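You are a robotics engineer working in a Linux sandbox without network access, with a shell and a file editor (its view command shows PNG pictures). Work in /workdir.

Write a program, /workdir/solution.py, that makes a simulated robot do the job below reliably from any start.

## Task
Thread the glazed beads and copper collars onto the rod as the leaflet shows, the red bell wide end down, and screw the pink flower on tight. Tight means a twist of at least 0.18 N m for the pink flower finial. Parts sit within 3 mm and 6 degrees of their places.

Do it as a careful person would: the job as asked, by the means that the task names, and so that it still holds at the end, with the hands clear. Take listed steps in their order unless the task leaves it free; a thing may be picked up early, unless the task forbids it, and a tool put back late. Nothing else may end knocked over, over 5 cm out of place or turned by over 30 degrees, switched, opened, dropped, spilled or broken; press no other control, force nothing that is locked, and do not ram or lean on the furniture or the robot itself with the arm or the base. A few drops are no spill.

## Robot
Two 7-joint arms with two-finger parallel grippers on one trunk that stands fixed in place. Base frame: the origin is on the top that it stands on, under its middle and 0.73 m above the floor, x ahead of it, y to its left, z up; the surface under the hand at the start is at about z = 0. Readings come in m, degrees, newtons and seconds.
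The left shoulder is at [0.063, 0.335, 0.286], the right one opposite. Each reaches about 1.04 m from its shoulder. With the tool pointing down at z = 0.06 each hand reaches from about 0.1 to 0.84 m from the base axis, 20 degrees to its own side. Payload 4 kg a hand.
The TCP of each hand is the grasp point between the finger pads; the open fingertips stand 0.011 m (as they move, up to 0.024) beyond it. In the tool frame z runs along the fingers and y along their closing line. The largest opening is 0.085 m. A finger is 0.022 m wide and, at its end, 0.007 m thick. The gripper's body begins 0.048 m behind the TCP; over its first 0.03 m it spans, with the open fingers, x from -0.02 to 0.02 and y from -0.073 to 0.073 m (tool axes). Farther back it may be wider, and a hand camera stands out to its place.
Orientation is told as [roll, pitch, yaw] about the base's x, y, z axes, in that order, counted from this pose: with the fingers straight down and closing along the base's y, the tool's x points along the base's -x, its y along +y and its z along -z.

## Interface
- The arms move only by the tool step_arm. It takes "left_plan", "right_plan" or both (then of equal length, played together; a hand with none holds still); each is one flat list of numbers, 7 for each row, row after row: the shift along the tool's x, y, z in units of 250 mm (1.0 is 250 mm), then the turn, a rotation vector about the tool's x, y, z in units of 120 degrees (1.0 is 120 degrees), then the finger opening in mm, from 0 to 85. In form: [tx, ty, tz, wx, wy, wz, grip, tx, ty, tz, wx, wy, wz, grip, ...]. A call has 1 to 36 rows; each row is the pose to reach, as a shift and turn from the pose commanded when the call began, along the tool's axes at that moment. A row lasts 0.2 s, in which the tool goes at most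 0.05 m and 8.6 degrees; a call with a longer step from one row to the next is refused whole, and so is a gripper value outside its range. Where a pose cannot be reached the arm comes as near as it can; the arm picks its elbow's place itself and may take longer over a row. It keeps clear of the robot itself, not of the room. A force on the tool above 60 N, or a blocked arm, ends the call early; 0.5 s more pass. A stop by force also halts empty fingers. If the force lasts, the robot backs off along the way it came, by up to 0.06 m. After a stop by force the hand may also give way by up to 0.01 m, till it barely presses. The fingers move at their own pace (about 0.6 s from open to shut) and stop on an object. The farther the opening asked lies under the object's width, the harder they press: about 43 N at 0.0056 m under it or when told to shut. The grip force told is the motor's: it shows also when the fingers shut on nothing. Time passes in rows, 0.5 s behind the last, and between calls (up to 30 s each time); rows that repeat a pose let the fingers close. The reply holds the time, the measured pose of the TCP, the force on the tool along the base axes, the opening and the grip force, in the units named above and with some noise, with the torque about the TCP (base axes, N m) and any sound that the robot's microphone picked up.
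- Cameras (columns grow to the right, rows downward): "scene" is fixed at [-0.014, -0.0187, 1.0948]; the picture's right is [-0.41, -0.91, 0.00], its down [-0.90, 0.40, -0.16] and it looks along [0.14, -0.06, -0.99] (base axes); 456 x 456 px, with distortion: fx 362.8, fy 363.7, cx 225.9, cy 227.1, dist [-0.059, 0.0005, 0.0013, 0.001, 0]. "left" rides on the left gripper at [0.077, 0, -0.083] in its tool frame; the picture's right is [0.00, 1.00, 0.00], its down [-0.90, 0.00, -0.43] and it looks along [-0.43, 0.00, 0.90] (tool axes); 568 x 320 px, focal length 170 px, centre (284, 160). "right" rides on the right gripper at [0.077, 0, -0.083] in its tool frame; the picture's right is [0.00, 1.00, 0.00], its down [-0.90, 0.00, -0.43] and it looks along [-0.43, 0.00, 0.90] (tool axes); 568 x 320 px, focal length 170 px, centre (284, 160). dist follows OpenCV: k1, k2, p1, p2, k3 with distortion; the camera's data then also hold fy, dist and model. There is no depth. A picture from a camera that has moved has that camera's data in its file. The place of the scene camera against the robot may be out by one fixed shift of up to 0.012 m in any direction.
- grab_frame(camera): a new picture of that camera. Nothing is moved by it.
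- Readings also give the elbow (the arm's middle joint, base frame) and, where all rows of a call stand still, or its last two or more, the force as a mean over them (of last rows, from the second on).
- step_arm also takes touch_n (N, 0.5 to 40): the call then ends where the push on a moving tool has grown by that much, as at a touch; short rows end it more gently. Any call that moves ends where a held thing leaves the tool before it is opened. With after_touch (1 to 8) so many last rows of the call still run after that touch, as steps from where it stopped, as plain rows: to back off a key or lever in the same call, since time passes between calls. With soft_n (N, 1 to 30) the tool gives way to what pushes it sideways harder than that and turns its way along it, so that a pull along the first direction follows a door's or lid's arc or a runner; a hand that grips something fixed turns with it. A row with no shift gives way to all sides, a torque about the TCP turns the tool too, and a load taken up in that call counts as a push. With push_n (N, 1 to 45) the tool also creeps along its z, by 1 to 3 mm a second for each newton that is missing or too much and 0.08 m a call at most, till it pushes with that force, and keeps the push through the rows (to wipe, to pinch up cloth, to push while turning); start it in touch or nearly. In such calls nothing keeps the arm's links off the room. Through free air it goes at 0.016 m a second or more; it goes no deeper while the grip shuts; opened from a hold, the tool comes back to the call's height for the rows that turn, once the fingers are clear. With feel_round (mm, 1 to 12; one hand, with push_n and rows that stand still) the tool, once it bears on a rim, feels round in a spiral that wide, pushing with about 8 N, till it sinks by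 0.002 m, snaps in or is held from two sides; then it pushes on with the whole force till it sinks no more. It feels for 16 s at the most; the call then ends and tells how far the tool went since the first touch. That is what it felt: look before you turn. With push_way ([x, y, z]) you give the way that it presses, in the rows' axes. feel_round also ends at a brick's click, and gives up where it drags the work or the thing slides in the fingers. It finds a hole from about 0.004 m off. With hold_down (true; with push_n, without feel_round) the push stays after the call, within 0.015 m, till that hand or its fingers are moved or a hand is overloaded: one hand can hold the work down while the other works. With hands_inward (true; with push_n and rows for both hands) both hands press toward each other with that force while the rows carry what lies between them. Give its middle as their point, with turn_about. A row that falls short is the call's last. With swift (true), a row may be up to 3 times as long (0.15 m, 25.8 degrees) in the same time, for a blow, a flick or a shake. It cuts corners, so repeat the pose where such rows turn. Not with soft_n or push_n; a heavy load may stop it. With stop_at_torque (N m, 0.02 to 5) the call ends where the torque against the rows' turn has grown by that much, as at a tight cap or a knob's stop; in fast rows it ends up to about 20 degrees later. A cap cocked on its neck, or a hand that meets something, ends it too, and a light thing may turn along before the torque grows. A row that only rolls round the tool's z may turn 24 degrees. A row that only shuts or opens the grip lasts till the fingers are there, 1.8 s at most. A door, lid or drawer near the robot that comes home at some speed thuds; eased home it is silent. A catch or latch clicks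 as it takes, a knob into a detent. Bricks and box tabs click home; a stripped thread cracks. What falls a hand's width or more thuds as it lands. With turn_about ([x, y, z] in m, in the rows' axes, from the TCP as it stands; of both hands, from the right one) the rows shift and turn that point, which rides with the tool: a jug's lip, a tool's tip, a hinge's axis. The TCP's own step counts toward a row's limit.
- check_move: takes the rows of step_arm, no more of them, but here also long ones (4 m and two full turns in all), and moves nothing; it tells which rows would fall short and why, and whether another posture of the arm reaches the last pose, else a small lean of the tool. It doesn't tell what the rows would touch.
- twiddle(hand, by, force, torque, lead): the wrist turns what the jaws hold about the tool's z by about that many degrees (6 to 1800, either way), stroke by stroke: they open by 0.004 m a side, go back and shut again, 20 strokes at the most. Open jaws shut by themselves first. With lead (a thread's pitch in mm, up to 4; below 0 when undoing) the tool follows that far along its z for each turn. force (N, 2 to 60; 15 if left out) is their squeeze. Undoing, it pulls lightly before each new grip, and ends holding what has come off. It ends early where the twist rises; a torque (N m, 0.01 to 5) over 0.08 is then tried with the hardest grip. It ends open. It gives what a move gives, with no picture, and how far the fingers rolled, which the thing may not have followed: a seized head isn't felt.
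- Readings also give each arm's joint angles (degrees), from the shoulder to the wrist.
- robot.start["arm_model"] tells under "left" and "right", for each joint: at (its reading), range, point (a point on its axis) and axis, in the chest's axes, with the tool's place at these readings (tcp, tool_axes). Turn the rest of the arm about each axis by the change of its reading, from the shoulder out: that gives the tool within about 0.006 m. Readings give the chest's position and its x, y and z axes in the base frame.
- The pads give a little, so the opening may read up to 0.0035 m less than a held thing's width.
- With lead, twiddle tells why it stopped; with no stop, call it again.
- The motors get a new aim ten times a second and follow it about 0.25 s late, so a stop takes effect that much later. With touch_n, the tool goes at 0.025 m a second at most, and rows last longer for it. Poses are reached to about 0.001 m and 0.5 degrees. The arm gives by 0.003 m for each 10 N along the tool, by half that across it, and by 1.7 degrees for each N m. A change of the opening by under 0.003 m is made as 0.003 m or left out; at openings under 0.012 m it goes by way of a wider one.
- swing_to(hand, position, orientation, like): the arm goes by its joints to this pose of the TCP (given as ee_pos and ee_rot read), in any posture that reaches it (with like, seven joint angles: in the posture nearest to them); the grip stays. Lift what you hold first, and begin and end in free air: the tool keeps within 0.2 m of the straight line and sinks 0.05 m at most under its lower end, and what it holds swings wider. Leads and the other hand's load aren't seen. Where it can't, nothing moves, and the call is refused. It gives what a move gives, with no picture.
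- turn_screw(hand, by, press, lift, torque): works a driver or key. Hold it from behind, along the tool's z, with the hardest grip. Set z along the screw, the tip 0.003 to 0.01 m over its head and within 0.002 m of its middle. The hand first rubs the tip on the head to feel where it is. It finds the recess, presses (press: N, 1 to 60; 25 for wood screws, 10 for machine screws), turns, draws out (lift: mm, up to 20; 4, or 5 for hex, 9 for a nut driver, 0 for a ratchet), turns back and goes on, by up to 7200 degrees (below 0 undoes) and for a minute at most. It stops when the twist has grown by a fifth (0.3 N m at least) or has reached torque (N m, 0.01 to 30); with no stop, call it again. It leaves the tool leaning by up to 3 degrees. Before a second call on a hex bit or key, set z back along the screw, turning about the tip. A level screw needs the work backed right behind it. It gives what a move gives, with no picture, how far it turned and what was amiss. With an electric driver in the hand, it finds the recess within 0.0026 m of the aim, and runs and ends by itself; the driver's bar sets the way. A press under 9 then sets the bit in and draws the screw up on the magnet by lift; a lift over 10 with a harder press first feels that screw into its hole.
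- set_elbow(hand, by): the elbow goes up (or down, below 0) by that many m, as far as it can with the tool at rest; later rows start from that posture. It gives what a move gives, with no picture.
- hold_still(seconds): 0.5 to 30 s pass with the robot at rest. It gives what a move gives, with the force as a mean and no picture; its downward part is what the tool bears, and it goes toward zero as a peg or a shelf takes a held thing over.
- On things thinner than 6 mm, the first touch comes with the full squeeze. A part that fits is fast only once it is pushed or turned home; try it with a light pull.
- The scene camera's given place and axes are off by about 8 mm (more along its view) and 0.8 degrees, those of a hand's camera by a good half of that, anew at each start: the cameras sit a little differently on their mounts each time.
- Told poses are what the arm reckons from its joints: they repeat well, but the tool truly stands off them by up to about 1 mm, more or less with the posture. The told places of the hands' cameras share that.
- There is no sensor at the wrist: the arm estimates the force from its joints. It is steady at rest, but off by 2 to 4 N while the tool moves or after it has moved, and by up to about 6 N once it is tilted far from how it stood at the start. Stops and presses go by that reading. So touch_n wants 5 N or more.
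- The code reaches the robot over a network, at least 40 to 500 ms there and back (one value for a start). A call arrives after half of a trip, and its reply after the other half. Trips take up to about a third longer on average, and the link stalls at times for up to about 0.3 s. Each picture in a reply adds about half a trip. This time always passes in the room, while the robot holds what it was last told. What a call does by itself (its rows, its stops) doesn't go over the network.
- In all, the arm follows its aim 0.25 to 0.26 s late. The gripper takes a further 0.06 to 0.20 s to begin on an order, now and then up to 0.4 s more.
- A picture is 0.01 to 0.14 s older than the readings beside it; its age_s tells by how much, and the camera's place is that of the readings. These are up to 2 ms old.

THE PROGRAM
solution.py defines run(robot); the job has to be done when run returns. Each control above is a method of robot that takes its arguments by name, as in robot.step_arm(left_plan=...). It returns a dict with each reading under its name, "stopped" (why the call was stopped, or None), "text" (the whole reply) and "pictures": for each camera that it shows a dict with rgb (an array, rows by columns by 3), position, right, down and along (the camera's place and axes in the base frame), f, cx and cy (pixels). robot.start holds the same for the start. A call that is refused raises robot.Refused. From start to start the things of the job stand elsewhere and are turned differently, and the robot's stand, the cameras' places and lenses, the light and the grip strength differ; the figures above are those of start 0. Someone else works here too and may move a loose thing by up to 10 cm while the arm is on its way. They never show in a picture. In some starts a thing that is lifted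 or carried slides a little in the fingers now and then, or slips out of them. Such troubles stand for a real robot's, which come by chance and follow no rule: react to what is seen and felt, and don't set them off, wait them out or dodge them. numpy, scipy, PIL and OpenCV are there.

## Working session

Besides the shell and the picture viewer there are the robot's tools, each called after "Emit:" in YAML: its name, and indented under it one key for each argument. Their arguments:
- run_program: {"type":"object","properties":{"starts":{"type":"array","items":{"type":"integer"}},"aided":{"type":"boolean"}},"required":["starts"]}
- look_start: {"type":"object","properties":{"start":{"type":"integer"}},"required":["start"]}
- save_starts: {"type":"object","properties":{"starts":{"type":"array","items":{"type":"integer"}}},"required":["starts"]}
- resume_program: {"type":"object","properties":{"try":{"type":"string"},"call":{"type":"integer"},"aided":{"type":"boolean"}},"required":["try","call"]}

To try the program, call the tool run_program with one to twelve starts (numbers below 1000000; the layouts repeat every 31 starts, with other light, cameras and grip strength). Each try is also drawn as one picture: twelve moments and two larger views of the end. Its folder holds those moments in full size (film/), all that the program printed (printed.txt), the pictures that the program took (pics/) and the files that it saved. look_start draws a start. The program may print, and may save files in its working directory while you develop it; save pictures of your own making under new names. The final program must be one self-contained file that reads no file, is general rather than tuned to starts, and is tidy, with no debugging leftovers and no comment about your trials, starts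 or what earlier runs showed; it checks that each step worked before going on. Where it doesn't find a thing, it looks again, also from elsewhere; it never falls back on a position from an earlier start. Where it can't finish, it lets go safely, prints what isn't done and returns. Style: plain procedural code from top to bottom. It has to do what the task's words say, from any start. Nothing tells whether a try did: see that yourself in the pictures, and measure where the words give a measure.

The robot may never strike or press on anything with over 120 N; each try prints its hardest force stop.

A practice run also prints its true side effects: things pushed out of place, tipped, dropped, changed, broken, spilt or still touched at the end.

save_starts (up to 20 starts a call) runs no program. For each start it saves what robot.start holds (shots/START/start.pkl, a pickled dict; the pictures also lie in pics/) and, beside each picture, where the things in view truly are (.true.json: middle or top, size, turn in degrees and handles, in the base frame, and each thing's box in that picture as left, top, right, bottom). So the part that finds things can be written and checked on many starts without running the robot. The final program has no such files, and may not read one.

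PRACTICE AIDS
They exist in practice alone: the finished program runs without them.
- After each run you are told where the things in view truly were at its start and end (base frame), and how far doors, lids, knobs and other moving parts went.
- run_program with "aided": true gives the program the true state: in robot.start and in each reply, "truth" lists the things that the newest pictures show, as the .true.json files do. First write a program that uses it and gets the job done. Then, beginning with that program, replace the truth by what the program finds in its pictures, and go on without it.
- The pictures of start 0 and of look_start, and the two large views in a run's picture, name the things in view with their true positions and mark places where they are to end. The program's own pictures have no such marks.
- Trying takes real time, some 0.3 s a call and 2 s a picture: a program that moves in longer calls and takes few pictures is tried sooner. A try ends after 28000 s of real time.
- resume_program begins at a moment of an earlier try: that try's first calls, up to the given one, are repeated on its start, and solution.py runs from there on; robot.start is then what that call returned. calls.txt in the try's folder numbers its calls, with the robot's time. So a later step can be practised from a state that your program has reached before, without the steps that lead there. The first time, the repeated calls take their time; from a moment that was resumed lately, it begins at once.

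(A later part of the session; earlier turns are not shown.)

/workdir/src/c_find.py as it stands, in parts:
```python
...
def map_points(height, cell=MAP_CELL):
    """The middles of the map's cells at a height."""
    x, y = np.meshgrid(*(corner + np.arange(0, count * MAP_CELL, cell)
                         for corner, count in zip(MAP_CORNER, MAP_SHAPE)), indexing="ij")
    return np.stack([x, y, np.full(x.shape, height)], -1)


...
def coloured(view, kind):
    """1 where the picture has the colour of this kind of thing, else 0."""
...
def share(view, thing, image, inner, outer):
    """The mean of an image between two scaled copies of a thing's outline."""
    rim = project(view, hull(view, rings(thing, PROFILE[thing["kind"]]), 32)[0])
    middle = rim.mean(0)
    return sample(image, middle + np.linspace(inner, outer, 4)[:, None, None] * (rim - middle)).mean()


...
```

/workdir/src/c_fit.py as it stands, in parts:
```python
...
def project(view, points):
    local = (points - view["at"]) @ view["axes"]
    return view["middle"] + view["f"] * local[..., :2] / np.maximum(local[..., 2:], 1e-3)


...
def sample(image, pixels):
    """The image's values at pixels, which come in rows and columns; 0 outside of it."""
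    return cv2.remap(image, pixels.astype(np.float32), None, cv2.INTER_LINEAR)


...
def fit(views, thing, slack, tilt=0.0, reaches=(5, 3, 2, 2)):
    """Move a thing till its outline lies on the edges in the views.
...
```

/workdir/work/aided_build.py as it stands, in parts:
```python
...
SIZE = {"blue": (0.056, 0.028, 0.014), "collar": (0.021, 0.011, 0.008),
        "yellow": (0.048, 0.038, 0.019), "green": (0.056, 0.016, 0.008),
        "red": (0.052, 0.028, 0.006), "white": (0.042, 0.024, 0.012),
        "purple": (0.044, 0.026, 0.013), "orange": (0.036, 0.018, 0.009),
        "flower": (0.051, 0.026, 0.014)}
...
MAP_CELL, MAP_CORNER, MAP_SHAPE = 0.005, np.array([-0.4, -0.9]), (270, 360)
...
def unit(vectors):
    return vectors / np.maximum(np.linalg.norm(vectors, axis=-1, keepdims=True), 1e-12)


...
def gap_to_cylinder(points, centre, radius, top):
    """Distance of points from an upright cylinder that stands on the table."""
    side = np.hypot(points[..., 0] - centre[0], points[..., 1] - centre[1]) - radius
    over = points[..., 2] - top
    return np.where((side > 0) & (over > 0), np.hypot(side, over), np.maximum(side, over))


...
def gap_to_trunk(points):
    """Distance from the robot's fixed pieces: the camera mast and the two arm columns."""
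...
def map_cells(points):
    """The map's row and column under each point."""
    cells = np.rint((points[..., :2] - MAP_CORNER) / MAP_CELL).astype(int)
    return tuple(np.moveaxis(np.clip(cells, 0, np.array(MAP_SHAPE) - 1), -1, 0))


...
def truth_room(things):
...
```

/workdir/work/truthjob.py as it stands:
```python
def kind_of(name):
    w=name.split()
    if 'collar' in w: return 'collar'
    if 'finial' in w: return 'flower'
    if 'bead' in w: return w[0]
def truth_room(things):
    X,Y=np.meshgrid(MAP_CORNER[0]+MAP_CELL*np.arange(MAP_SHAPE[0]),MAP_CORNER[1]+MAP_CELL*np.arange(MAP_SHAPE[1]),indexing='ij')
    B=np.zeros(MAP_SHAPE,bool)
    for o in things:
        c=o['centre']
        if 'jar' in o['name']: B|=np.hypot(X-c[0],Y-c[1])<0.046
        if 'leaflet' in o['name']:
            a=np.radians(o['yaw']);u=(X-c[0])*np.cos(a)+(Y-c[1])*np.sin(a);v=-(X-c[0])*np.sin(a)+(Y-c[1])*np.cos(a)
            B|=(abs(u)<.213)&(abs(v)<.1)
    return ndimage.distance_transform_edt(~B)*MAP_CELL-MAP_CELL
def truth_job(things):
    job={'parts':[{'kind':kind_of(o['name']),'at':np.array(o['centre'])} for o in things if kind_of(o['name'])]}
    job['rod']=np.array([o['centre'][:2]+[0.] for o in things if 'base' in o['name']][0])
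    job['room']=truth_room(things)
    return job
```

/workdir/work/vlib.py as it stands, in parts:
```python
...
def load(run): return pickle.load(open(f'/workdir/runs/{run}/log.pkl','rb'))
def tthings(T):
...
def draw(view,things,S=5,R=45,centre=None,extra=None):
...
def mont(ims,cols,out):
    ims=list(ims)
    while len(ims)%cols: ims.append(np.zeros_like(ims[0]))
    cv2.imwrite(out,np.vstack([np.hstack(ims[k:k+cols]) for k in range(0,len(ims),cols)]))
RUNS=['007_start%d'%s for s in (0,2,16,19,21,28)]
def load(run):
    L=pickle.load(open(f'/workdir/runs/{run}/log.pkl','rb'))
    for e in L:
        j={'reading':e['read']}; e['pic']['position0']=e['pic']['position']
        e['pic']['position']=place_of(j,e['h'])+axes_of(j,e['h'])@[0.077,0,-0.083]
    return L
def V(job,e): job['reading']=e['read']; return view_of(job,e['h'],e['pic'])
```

View /workdir/work/a.png

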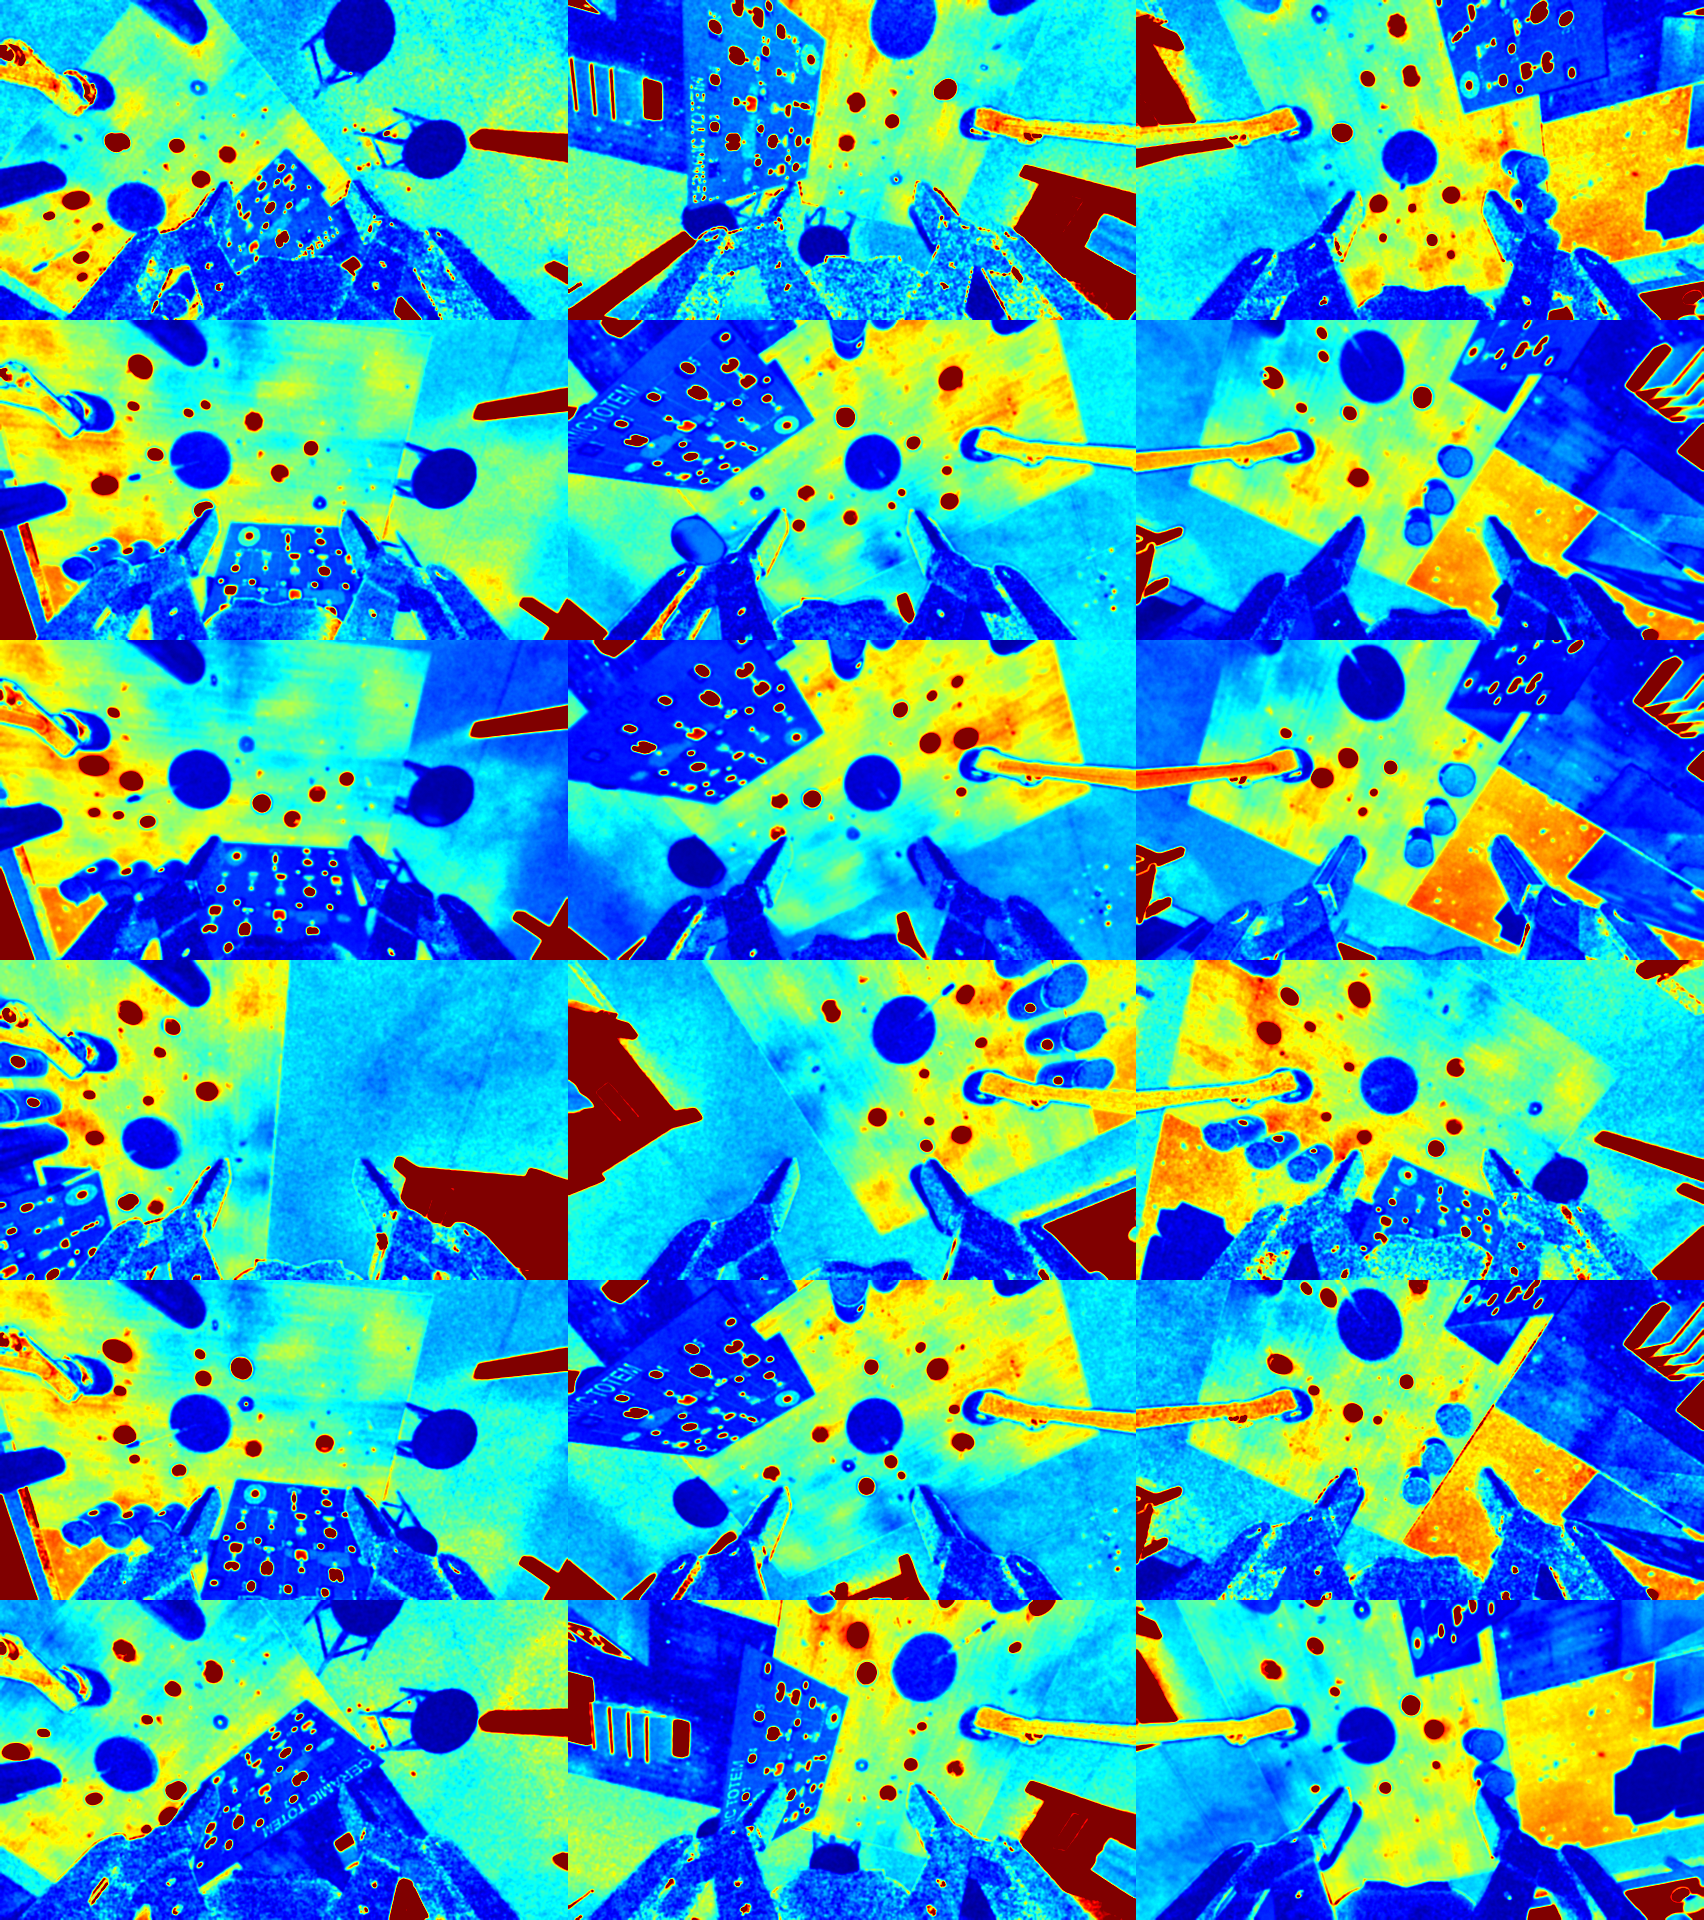

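```bash
cd /workdir; cat > work/mp.py <<'E'
exec(open('/workdir/work/vlib.py').read())
def gap_to_things(job,p):
    return np.min([gap_to_cylinder(p,t['at'],SIZE[t['kind']][0]/2,SIZE[t['kind']][1]) for t in job['parts']+[job['base']]],0)
def map_room(job, views):
    grid = map_points(0.0)
    votes = np.zeros(MAP_SHAPE)
    for view in views:
        h,s,v=np.moveaxis(view['hsv'],-1,0)
        table=np.float32((abs(h-48)<20)&(cv2.blur(s,(3,3))>0.095)&(s<0.33)&(v>0.75)&(v<1.45))
        table = cv2.blur(table, (3, 3))
        votes += (sample(table, project(view, grid)) > 0.8) & (unit(view["at"] - grid)[..., 2] > 0.4)
    bare=votes>=1
    known = (gap_to_trunk(grid) < 0.03) | (gap_to_things(job, grid) < 0.02)
    patches = ndimage.label(ndimage.binary_opening(bare | known, iterations=3))[0]
    free = patches == patches[map_cells(job["base"]["at"])]
    corners = cv2.boxPoints(cv2.minAreaRect(np.argwhere(ndimage.binary_opening(free & (votes>=2),iterations=2))[:, ::-1]))
    top = cv2.fillConvexPoly(np.zeros(MAP_SHAPE, np.uint8), np.int32(np.rint(corners)), 1) > 0
    taken = ndimage.binary_opening(top & ~free, iterations=3)
    job["dbg"]=votes,free,top,taken
M=pickle.load(open('/workdir/work/mounts2.pkl','rb')); ims=[]
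for run in RUNS:
    job={'mount':M[run]}
    L=[e for e in load(run) if e['tag']=='survey']; TT=[o for e in L for o in e['truth']]; T=tthings(TT)
    job['parts']=[t for t in T if t['kind']!='base']; job['base']=[t for t in T if t['kind']=='base'][0]
    map_room(job,[V(job,e) for e in L]); votes,free,top,taken=job['dbg']
    im=np.zeros(MAP_SHAPE+(3,),np.uint8); im[top]=(60,0,0); im[...,1]=np.minimum(votes,5)*50; im[taken,2]=200
    tr=truth_room(TT)<0; im[tr^ndimage.binary_erosion(tr)]=(255,255,0)
    for t in T: c=map_cells(t['at']); cv2.circle(im,(int(c[1]),int(c[0])),int(SIZE[t['kind']][0]/0.01),(255,255,255),1)
    ims.append(cv2.resize(im[::-1,::-1],None,fx=1.5,fy=1.5,interpolation=cv2.INTER_NEAREST))
mont(ims,3,'/workdir/work/a.png')
E
python work/mp.py
```

```text
(no output)
```

View /workdir/work/a.png

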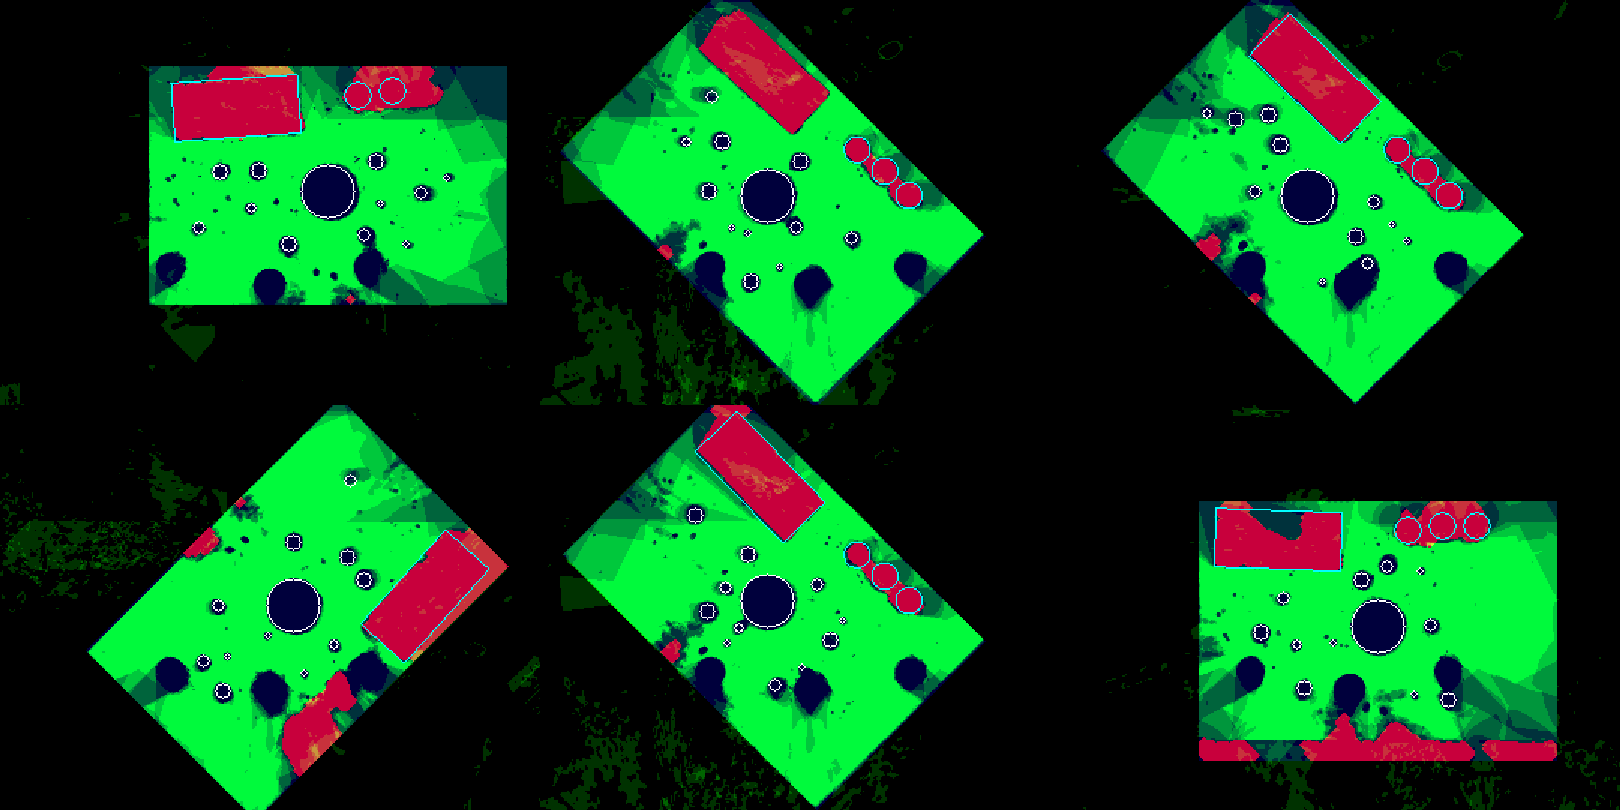

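```bash
cd /workdir; cp -r src work/src_old; cat > src/a_head.py <<'E'
"""Build the ceramic totem: thread the beads and collars in the leaflet's order, screw the flower on.

The hand cameras find the parts. Each bead is held with the hand leaning over, so that the rod
passes beside the gripper and the bead is guided all the way down instead of being let fall.
Lengths are in m and angles in degrees; places are in the base frame unless said otherwise.
"""
import cv2
import numpy as np
from scipy import ndimage
from scipy.optimize import least_squares
from scipy.spatial.transform import Rotation

# ---------------------------------------------------------------- the kit

# The leaflet's steps, from the base up.
ORDER = ["blue", "collar", "yellow", "green", "collar", "red", "white", "collar", "purple",
         "orange", "flower"]

# Width, height, and the height at which the pads should bear.
SIZE = {"blue": (0.056, 0.028, 0.014), "collar": (0.021, 0.011, 0.008),
        "yellow": (0.048, 0.038, 0.019), "green": (0.056, 0.016, 0.008),
        "red": (0.052, 0.028, 0.006), "white": (0.042, 0.024, 0.012),
        "purple": (0.044, 0.026, 0.013), "orange": (0.036, 0.018, 0.009),
        "flower": (0.051, 0.026, 0.014), "base": (0.18, 0.032, 0.0)}
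BASE_TOP, ROD_SHOULDER, ROD_TOP = 0.032, 0.241, 0.256
ROD_RADIUS, THREAD_RADIUS, PITCH_MM = 0.00485, 0.00375, 1.25
TALLEST = 0.27              # nothing on the table is higher

# Outlines, and the rings that show from above (holes, rims), as (height, radius) in mm.
PROFILE = {"blue": [(0, 23.5), (1.5, 27.2), (24, 27.8), (28, 9.0)],
           "collar": [(0, 9.7), (1, 10.4), (11, 10.1)],
           "yellow": [(0, 15.4), (6, 21.9), (13, 23.5), (25, 23.2), (32, 22.1), (38, 17.7)],
           "green": [(0, 18.0), (3, 27.0), (8, 27.9), (12, 27.7), (16, 8.8)],
           "red": [(0, 22.9), (3, 26.0), (7, 26.0), (14, 23.9), (21, 19.7), (28, 12.5)],
           "white": [(0, 17.6), (1.5, 20.7), (22, 20.9), (24, 17.3)],
           "purple": [(0, 15.5), (6, 20.4), (13, 21.5), (20, 21.0), (26, 17.4)],
           "orange": [(0, 14.1), (4, 17.0), (9, 17.7), (14, 17.2), (18, 14.6)],
           "flower": [(0, 9.8), (5, 18.7), (11, 25.3), (18, 23.7), (22, 23.0), (26, 5.0)],
           "base": [(0, 89.0), (4, 90.0), (27, 86.5), (32, 81.0)]}
MARKS = {"blue": [(26.0, 5.4)], "collar": [(9.7, 5.5)], "yellow": [(37.4, 5.5)],
         "green": [(14.2, 5.5)], "red": [(27.2, 5.3)], "white": [(22.7, 5.4), (22.0, 21.1)],
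         "purple": [(25.1, 5.4)], "orange": [(16.7, 5.6)], "flower": [(22.6, 9.0)]}

# Hue (middle, half range), then the ranges of saturation and of brightness against the table.
# "table" takes in its shadows and glare; "bare" is what can be nothing but the table.
COLOUR = {"blue": (222, 16, 0.2, 1, 0.2, 2), "purple": (264, 22, 0.17, 1, 0.2, 2),
          "green": (130, 35, 0.17, 1, 0.2, 2), "yellow": (47, 10, 0.4, 1, 0.3, 2),
          "orange": (24, 10, 0.36, 1, 0.25, 2), "collar": (24, 14, 0.33, 1, 0.05, 2),
          "red": (3, 11, 0.3, 1, 0.2, 2), "flower": (335, 20, 0.17, 0.6, 0.3, 2),
          "white": (0, 180, 0, 0.12, 1.05, 2), "base": (0, 180, 0, 0.09, 0.4, 1.0),
          "table": (50, 22, 0.08, 0.33, 0.5, 1.4), "bare": (48, 20, 0.095, 0.33, 0.75, 1.45)}
TABLE_TINT = np.float32([1.07, 1.03, 0.9])
TONES = np.float32([[0.2, 0.2, 0.2], [0.7, -0.7, 0.0], [0.4, 0.4, -0.8]])   # edges are sought in these
CLEAR_EDGE = 8.0            # change of tone per pixel that counts as a clear edge
SURE = 0.4                  # squared scores of its sightings that a thing has to gather

# ---------------------------------------------------------------- the robot

HANDS = ("left", "right")
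SIDE = {"left": 1.0, "right": -1.0}
SHOULDER = np.array([0.06, 0.33, 0.286])        # the left one; the right arm is its mirror image
UPPER_ARM, FOREARM, WRIST_TO_TCP = 0.4208, 0.3143, 0.3095
JOINT_LIMITS = np.array([175.0, 126.0, 175.0, 145.0, 175.0, 117.0, 175.0])
CAMERA_ON_TOOL = np.array([0.077, 0.0, -0.083])
UP = np.array([0.0, 0.0, 1.0])

# Corners of one fully opened pad, in the tool frame.
PAD = np.array([[side * x, y, z] for side in (1, -1) for y in (0.0428, 0.0491)
                for x, z in ((0.0112, -0.02625), (0.0112, 0.00515), (0.01038, 0.0082),
                             (0.00815, 0.01043), (0.0051, 0.01125))])

LEAN = 35.0                 # with this lean of the hand the rod passes beside it
TIP_GAP = 0.002             # fingertips above whatever the part stands on
SPARE_OPENING = 0.016       # jaws wider than the part on the way in
SQUEEZE = 0.012             # jaws told to be narrower than the part that they hold
HOVER = 0.075               # height above the grip from which a part is looked at
TRAVEL_Z = 0.36             # height of the TCP between places
TWIST = 0.45                # N m at the wrist; 0.18 is asked, and the wrist's reading runs high

MAP_CELL, MAP_CORNER, MAP_SHAPE = 0.005, np.array([-0.4, -0.9]), (290, 360)

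# Poses (x, y, z, azimuth, lean) of the left hand; the right one takes their mirror images.
PARKED = (0.20, 0.58, 0.42, 60, -5)
MIDWAY = (0.42, 0.25, 0.42, 0, 0)
SURVEY = [(0.45, 0.33, 0.42, 140, -12), (0.36, 0.14, 0.44, -75, -12), (0.24, 0.13, 0.42, 0, -8),
          (0.36, 0.26, 0.36, 60, 30), PARKED]
E
echo > work/vconst.py
cat > work/q.py <<'E'
exec(open('/workdir/work/vlib.py').read())
M=pickle.load(open('/workdir/work/mounts2.pkl','rb'))
import collections
R=collections.defaultdict(list)
for run in RUNS:
    job={'mount':M[run]}; L=load(run); top=BASE_TOP
    for e in L:
        if e['tag'] not in('hover','shut','rod','seat','stack'): continue
        v=V(job,e); k=e['kind']; c=[t for t in tthings(e['truth']) if t['kind']==k]
        if not c: continue
        ref=v['tcp'] if e['tag']!='stack' else v['tcp']-0.04*UP-0.05*unit(v['tool'][:,0]*[1,1,0])
        t=min(c,key=lambda t:np.linalg.norm(t['at']-ref))
        if np.linalg.norm((t['at']-ref)[:2])>0.06: continue
        f=fit([v],t,(0.01,0.01,0.0002) if e['tag']=='hover' else (0.001,0.001,0.005))
        R[e['tag'],k].append((f['match'],share(v,f,coloured(v,k),0.4,0.85),1000*(f['at']-t['at'])[2]))
for tag in('hover','shut','rod','seat','stack'):
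    for k in SIZE:
        if R[tag,k]:
            a=np.array(R[tag,k]); print(tag,k,len(a),'match %.2f %.2f col %.2f %.2f dz %.1f %.1f'%(a[:,0].min(),a[:,0].mean(),a[:,1].min(),a[:,1].mean(),a[:,2].min(),a[:,2].max()))
E
python work/q.py
```

```text
hover blue 6 match 0.78 0.83 col 0.92 0.95 dz 0.0 0.1
hover collar 21 match 0.90 0.97 col 0.90 0.98 dz -0.0 0.0
hover yellow 6 match 0.88 0.96 col 0.91 0.94 dz -0.1 -0.0
hover green 8 match 0.91 0.96 col 0.89 0.92 dz -0.0 0.0
hover red 6 match 0.89 0.93 col 0.86 0.93 dz -0.1 0.0
hover white 6 match 0.83 0.88 col 0.48 0.68 dz -0.0 0.1
hover purple 6 match 0.94 0.96 col 0.87 0.91 dz -0.0 0.0
hover orange 6 match 0.93 0.96 col 0.83 0.88 dz -0.0 0.0
hover flower 6 match 0.60 0.65 col 0.80 0.84 dz -0.0 0.0
shut blue 6 match 0.47 0.60 col 0.67 0.83 dz 0.9 2.3
shut collar 21 match 0.77 0.90 col 0.88 0.95 dz -0.3 0.7
shut yellow 6 match 0.63 0.67 col 0.75 0.84 dz -0.7 0.4
shut green 6 match 0.31 0.61 col 0.61 0.77 dz 0.4 1.6
shut red 6 match 0.80 0.86 col 0.90 0.94 dz -0.1 1.2
shut white 6 match 0.60 0.75 col 0.02 0.07 dz 0.4 1.2
shut purple 6 match 0.57 0.64 col 0.33 0.67 dz -0.5 0.6
shut orange 6 match 0.75 0.81 col 0.65 0.72 dz 0.1 0.4
shut flower 6 match 0.52 0.57 col 0.77 0.80 dz -0.5 1.1
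rod blue 12 match 0.45 0.62 col 0.80 0.84 dz 0.5 2.4
rod collar 36 match 0.73 0.85 col 0.84 0.95 dz -0.6 2.0
rod yellow 12 match 0.60 0.70 col 0.74 0.82 dz -1.3 0.5
rod green 12 match 0.64 0.70 col 0.55 0.71 dz -0.8 1.4
rod red 12 match 0.71 0.81 col 0.81 0.90 dz -1.8 0.7
rod white 12 match 0.61 0.72 col 0.04 0.08 dz -0.6 0.7
rod purple 12 match 0.59 0.69 col 0.71 0.81 dz -1.1 0.3
rod orange 12 match 0.79 0.85 col 0.66 0.76 dz -0.5 0.5
rod flower 12 match 0.57 0.61 col 0.64 0.78 dz 0.3 1.5
seat blue 6 match 0.40 0.53 col 0.78 0.82 dz 0.6 2.2
seat collar 18 match 0.72 0.80 col 0.75 0.84 dz -0.7 0.4
seat yellow 6 match 0.71 0.73 col 0.81 0.86 dz -0.8 -0.2
seat green 6 match 0.59 0.70 col 0.62 0.69 dz 0.4 0.9
seat red 6 match 0.72 0.80 col 0.85 0.90 dz -0.5 0.4
seat white 6 match 0.62 0.69 col 0.04 0.08 dz -0.0 0.7
seat purple 6 match 0.46 0.60 col 0.73 0.80 dz -0.4 0.0
seat orange 6 match 0.80 0.83 col 0.65 0.72 dz -0.6 0.4
seat flower 6 match 0.49 0.61 col 0.63 0.78 dz 0.5 1.8
stack blue 6 match 0.57 0.75 col 0.82 0.87 dz 0.9 1.9
stack collar 18 match 0.66 0.76 col 0.51 0.70 dz -0.6 0.5
stack yellow 6 match 0.74 0.84 col 0.89 0.93 dz -0.9 -0.5
stack green 6 match 0.76 0.86 col 0.67 0.79 dz -0.3 0.7
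stack red 6 match 0.80 0.87 col 0.89 0.93 dz -0.6 0.3
stack white 6 match 0.59 0.79 col 0.29 0.45 dz -0.3 0.9
stack purple 6 match 0.85 0.89 col 0.87 0.93 dz -0.7 0.2
stack orange 6 match 0.72 0.83 col 0.70 0.79 dz -0.4 0.6
```

```bash
cd /workdir; cat > work/q.py <<'E'
exec(open('/workdir/work/vlib.py').read())
M=pickle.load(open('/workdir/work/mounts2.pkl','rb'))
ims=[]
for run in RUNS[:2]:
    job={'mount':M[run]}; L=load(run); done=set()
    for e in L:
        if e['tag']!='rod' or e['kind'] in done: continue
        v=V(job,e); k=e['kind']; done.add(k); c=[t for t in tthings(e['truth']) if t['kind']==k]
        t=min(c,key=lambda t:np.linalg.norm(t['at']-v['tcp']))
        ims.append(draw(v,[t],S=3,R=60,extra=k))
        if k=='white':
            p=np.int32(project(v,t['at'])); h=v['hsv'][p[1]-12:p[1]+12,p[0]-20:p[0]+20].reshape(-1,3); print(np.percentile(h,[5,25,50,75,95],axis=0))
mont(ims,5,'/workdir/work/a.png')
E
python work/q.py; cat work/det.py
```

```text
[[40.56  0.03  0.65]
 [46.93  0.07  0.78]
 [50.78  0.08  0.93]
 [56.7   0.1   1.02]
 [69.78  0.12  1.11]]
[[42.76  0.08  0.45]
 [45.08  0.13  0.57]
 [47.1   0.15  0.67]
 [49.33  0.17  0.72]
 [52.68  0.2   0.79]]
exec(open('/workdir/work/vlib.py').read())
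job={'mount':{h:np.zeros(6) for h in HANDS}}
R={k:[] for k in PROFILE}; t0=time.time(); n=0
for run in RUNS:
    L=[e for e in load(run) if e['tag']=='survey']
    T=tthings([o for e in L for o in e['truth']])
    for i,e in enumerate(L):
        v=V(job,e); n+=1
        for k in PROFILE:
            for f in spot(v,k):
                d=min(np.linalg.norm(f['at']-t['at']) for t in T if t['kind']==k)
                R[k].append((d<0.03,f['match'],f['own'],f['ring'],run,i,f['at']))
print((time.time()-t0)/n,'s per view')
for k,W in R.items():
    P=np.array([w[1:4] for w in W if w[0]]); print(k,len(P),'true pct',*[np.percentile(P[:,j],[5,20,50]) for j in range(3)],'false',len(W)-len(P))
    for w in sorted([w for w in W if not w[0]],key=lambda w:-w[1]*w[2]*w[3])[:3]: print('     ',np.array(w[1:4]),*w[4:])
```

View /workdir/work/a.png

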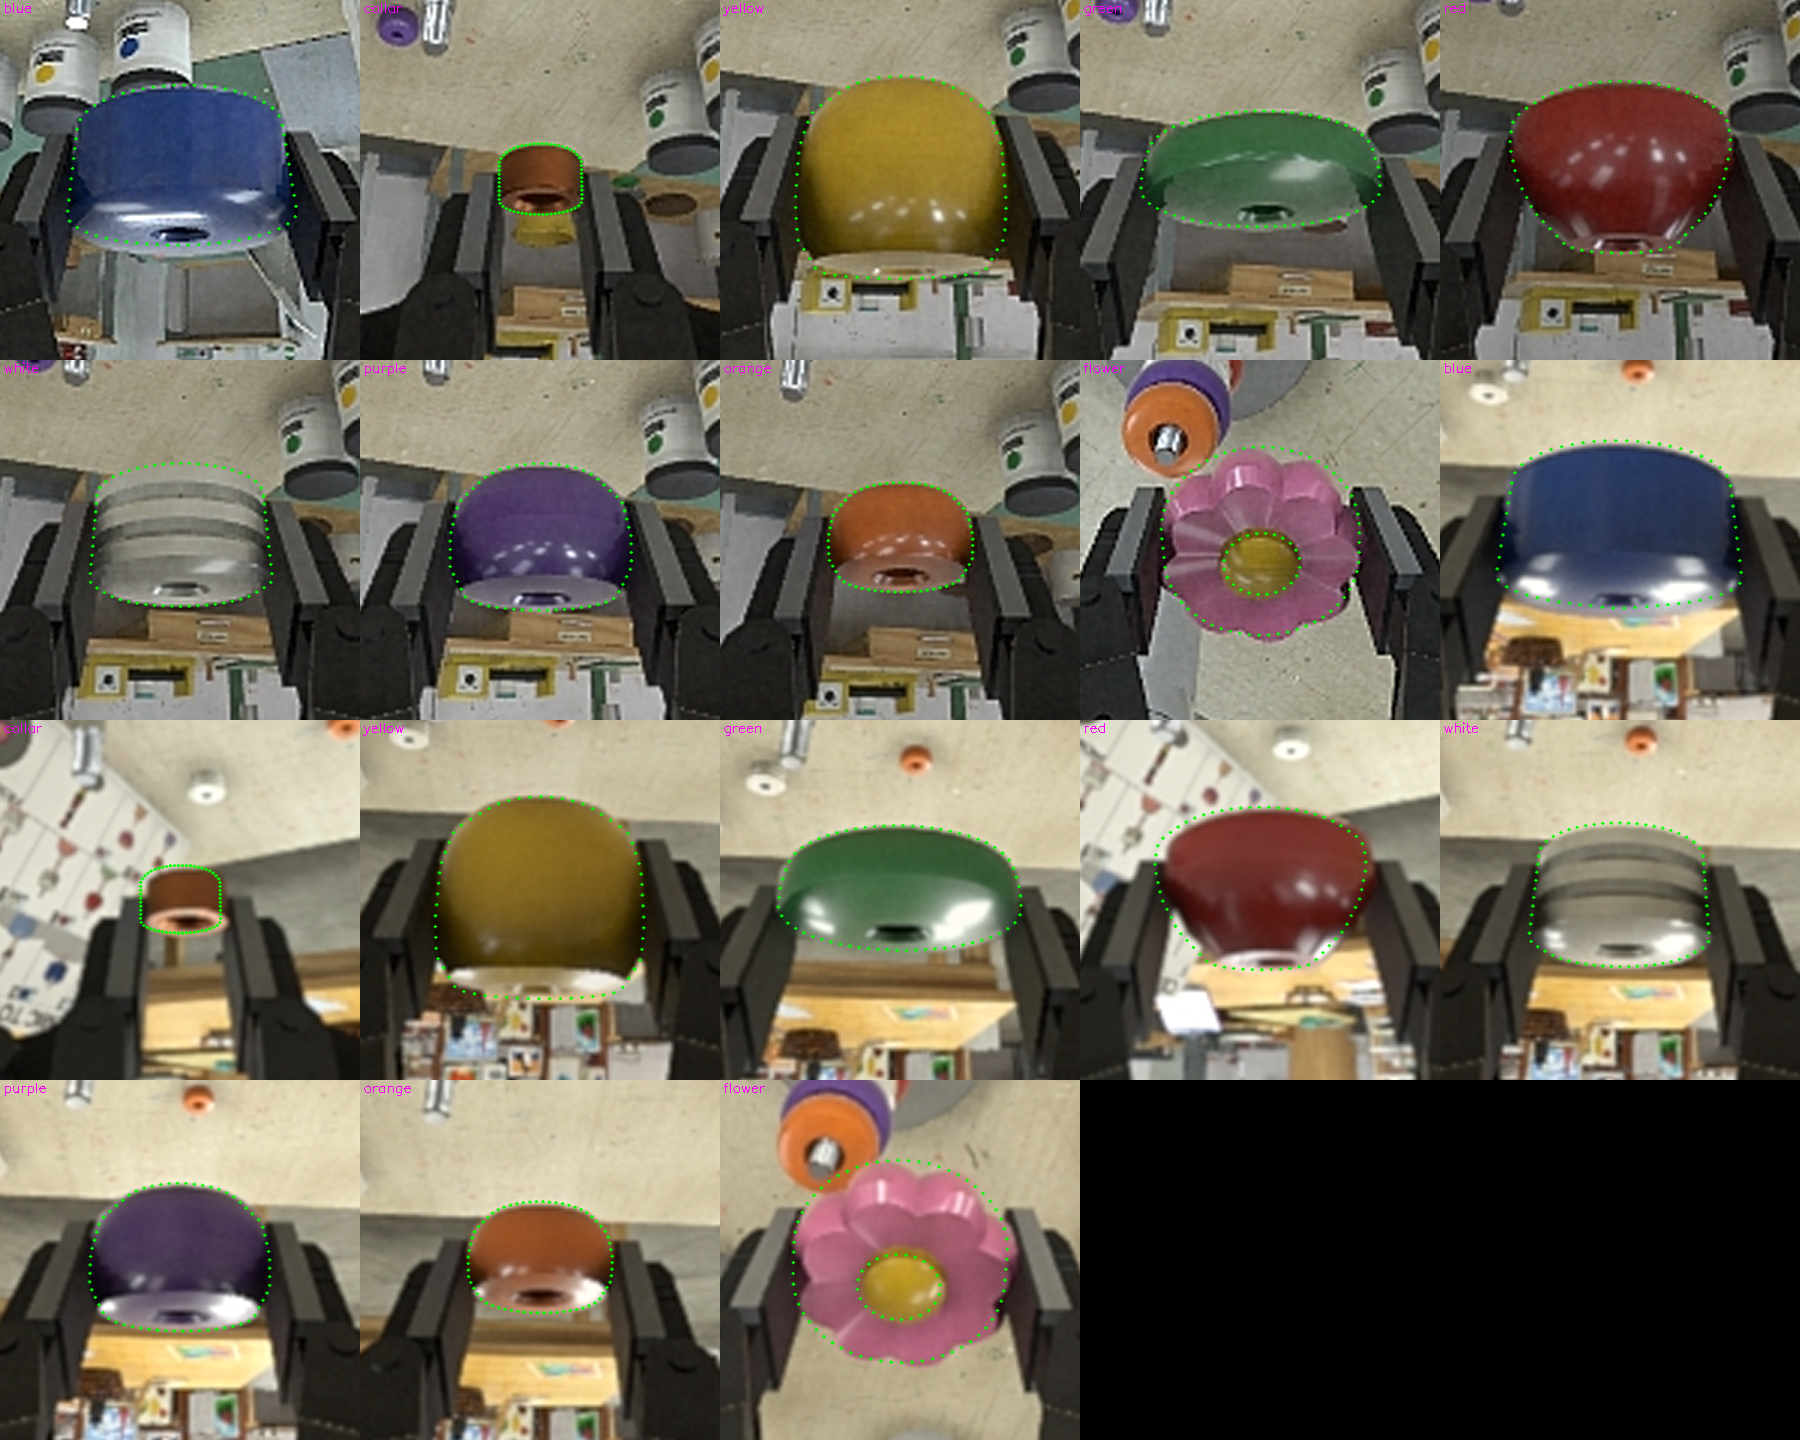

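```bash
cd /workdir; grep -h -i "twiddle" runs/01[0-3]_*/printed.txt | cut -c1-420 | head -14; tail -n 6 runs/013_*/calls.txt | cut -c1-300 | head -30; cat work/dump.py
```

```text
110 216.0 s step_arm
111 216.9 s step_arm
112 218.0 s step_arm
113 219.3 s step_arm
114 219.5 s grab_frame
115 220.5 s step_arm
import pickle,sys,cv2,numpy as np
# dump.py run out cols scale crop tag1,tag2 [idx...]
run,out,cols,sc,crop,tags=sys.argv[1:7]
L=pickle.load(open(f'runs/{run}/log.pkl','rb'))
sel=[(i,e) for i,e in enumerate(L) if e['tag'] in tags.split(',') or tags=='-']
if len(sys.argv)>7: sel=[sel[int(k)] for k in sys.argv[7:]]
ims=[]
for k,e in sel:
    i=e['pic']['rgb'][...,::-1].copy()
    if crop!='-':
        a=[int(v) for v in crop.split(',')]; i=i[a[1]:a[3],a[0]:a[2]]
    i=cv2.resize(i,None,fx=float(sc),fy=float(sc),interpolation=cv2.INTER_CUBIC if float(sc)>1 else cv2.INTER_AREA)
    cv2.putText(i,f"{k} {e['h'][0]} {e['tag']} {e.get('kind','')}",(3,12),0,.45,(255,0,255),1); ims.append(i)
cols=int(cols)
while len(ims)%cols: ims.append(np.zeros_like(ims[0]))
cv2.imwrite(out,np.vstack([np.hstack(ims[k:k+cols]) for k in range(0,len(ims),cols)]))
```

```bash
cd /workdir; grep -l -i "rolled\|twist" runs/*/printed.txt; grep -h -i "rolled\|twist" runs/00[89]_*/printed.txt runs/01*/printed.txt | cut -c1-600 | head -8; grep -h "twiddle" runs/007_*/printed.txt | cut -c1-260; grep -h "at rod" runs/007_start0/printed.txt | tail -1
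```

```text
runs/005_start0/printed.txt
runs/008_start0/printed.txt
runs/011_start0/printed.txt
695.5 484.0 5 [0.29, 0.01, 0.11] the twist at the wrist rose to the torque asked for 0.0732 57.2
0.35 90 709.8 28.0 2 the twist at the wrist rose to the torque asked for  [0.3098, -0.1949, 0.2675] [(21, [0.31, -0.195, 0.255]), (-90, [0.31, -0.195, 0.128])]
0.35 90 722.2 1.0 2 the twist at the wrist rose to the torque asked for  [0.3098, -0.1949, 0.2676] [(14, [0.31, -0.195, 0.255]), (-90, [0.31, -0.195, 0.128])]
0.4 60 734.6 1.0 2 the twist at the wrist rose to the torque asked for  [0.3099, -0.1949, 0.2677] [(6, [0.31, -0.195, 0.255]), (-90, [0.31, -0.195, 0.128])]
0.4 60 747.0 1.0 2 the twist at the wrist rose to the torque asked for  [0.31, -0.1948, 0.2681] [(-3, [0.31, -0.195, 0.255]), (-90, [0.31, -0.195, 0.128])]
0.45 60 759.4 1.0 2 the twist at the wrist rose to the torque asked for  [0.31, -0.1948, 0.2681] [(-9, [0.31, -0.195, 0.255]), (-90, [0.31, -0.195, 0.128])]
0.45 40 771.7 1.0 2 the twist at the wrist rose to the torque asked for  [0.3098, -0.1948, 0.2682] [(-14, [0.31, -0.195, 0.255]), (-90, [0.31, -0.195, 0.128])]
0.5 40 784.3 1.0 2 the twist at the wrist rose to the torque asked for  [0.3097, -0.1943, 0.2685] [(-22, [0.31, -0.194, 0.255]), (-91, [0.31, -0.194, 0.128])]
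580 twiddle 1010.0 6 [0.08, 0.06, 0.11] | left [0.3096, -0.1946, 0.2704] [0.3, -0.3, 0.1] 0.074 [ 45  47 -49  54  33  90 166] None 
640 twiddle 710.0 5 [0.07, -0.09, 0.14] | left [0.3098, -0.1949, 0.2685] [-0.9, 0.0, 0.4] 0.0736 [ 45  46 -47  55  32  88 157] None 
628 twiddle 970.0 6 [-0.35, 0.0, 0.02] | left [0.2934, 0.138, 0.2705] [0.3, 1.0, -0.2] 0.0699 [ 17   2 -21 111   0  66 151] None 
690 twiddle 720.0 5 [-0.23, 0.11, 0.1] | left [0.2943, 0.1378, 0.2688] [0.9, 0.5, -1.4] 0.0699 [ 14   3 -25 111   0  66 150] None 
629 twiddle 980.0 6 [0.0, -0.09, 0.04] | right [0.2793, -0.081, 0.2691] [-0.3, -0.2, -0.5] 0.07 [  43    5   -4  108    0   65 -158] None 
689 twiddle 710.0 5 [-0.06, -0.05, -0.06] | right [0.2793, -0.0811, 0.2676] [0.1, 0.5, -0.7] 0.07 [  39    6   -9  107    1   65 -149] None 
672 twiddle 970.0 6 [0.04, -0.01, 0.01] | left [0.2941, 0.1378, 0.2693] [-0.3, -1.0, -0.6] 0.0728 [ 22   2 -17 111   1  66 148] None 
733 twiddle 720.0 5 [0.13, 0.05, 0.15] | left [0.2938, 0.1379, 0.2665] [-0.3, -1.2, -1.2] 0.0724 [ 17   3 -23 111   1  65 148] None 
682 twiddle 970.0 6 [-0.05, 0.45, -0.04] | left [0.293, 0.1382, 0.2692] [2.7, 0.0, 1.8] 0.0703 [ 17   3 -21 111   0  66 150] None 
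742 twiddle 720.0 5 [0.15, 0.36, -0.16] | left [0.2928, 0.138, 0.2664] [1.6, -1.1, 1.8] 0.0703 [ 14   3 -26 111   1  66 149] None 
686 twiddle 970.0 6 [-0.19, 0.12, 0.08] | right [0.2099, -0.0948, 0.269] [1.2, 1.2, -0.9] 0.0747 [  33    0  -23  114    0   66 -147] None 
747 twiddle 720.0 5 [-0.07, 0.32, 0.1] | right [0.2101, -0.0955, 0.267] [1.0, 0.6, -0.3] 0.0747 [  29    0  -27  115    0   65 -147] None 
504 at rod True 40 [  64   40    0   37    0  101 -104] | left [0.31, -0.1953, 0.3594] [0.1, -0.1, 0.6] 0.0504 [  63   40   -1   37    0  102 -104] None 
```

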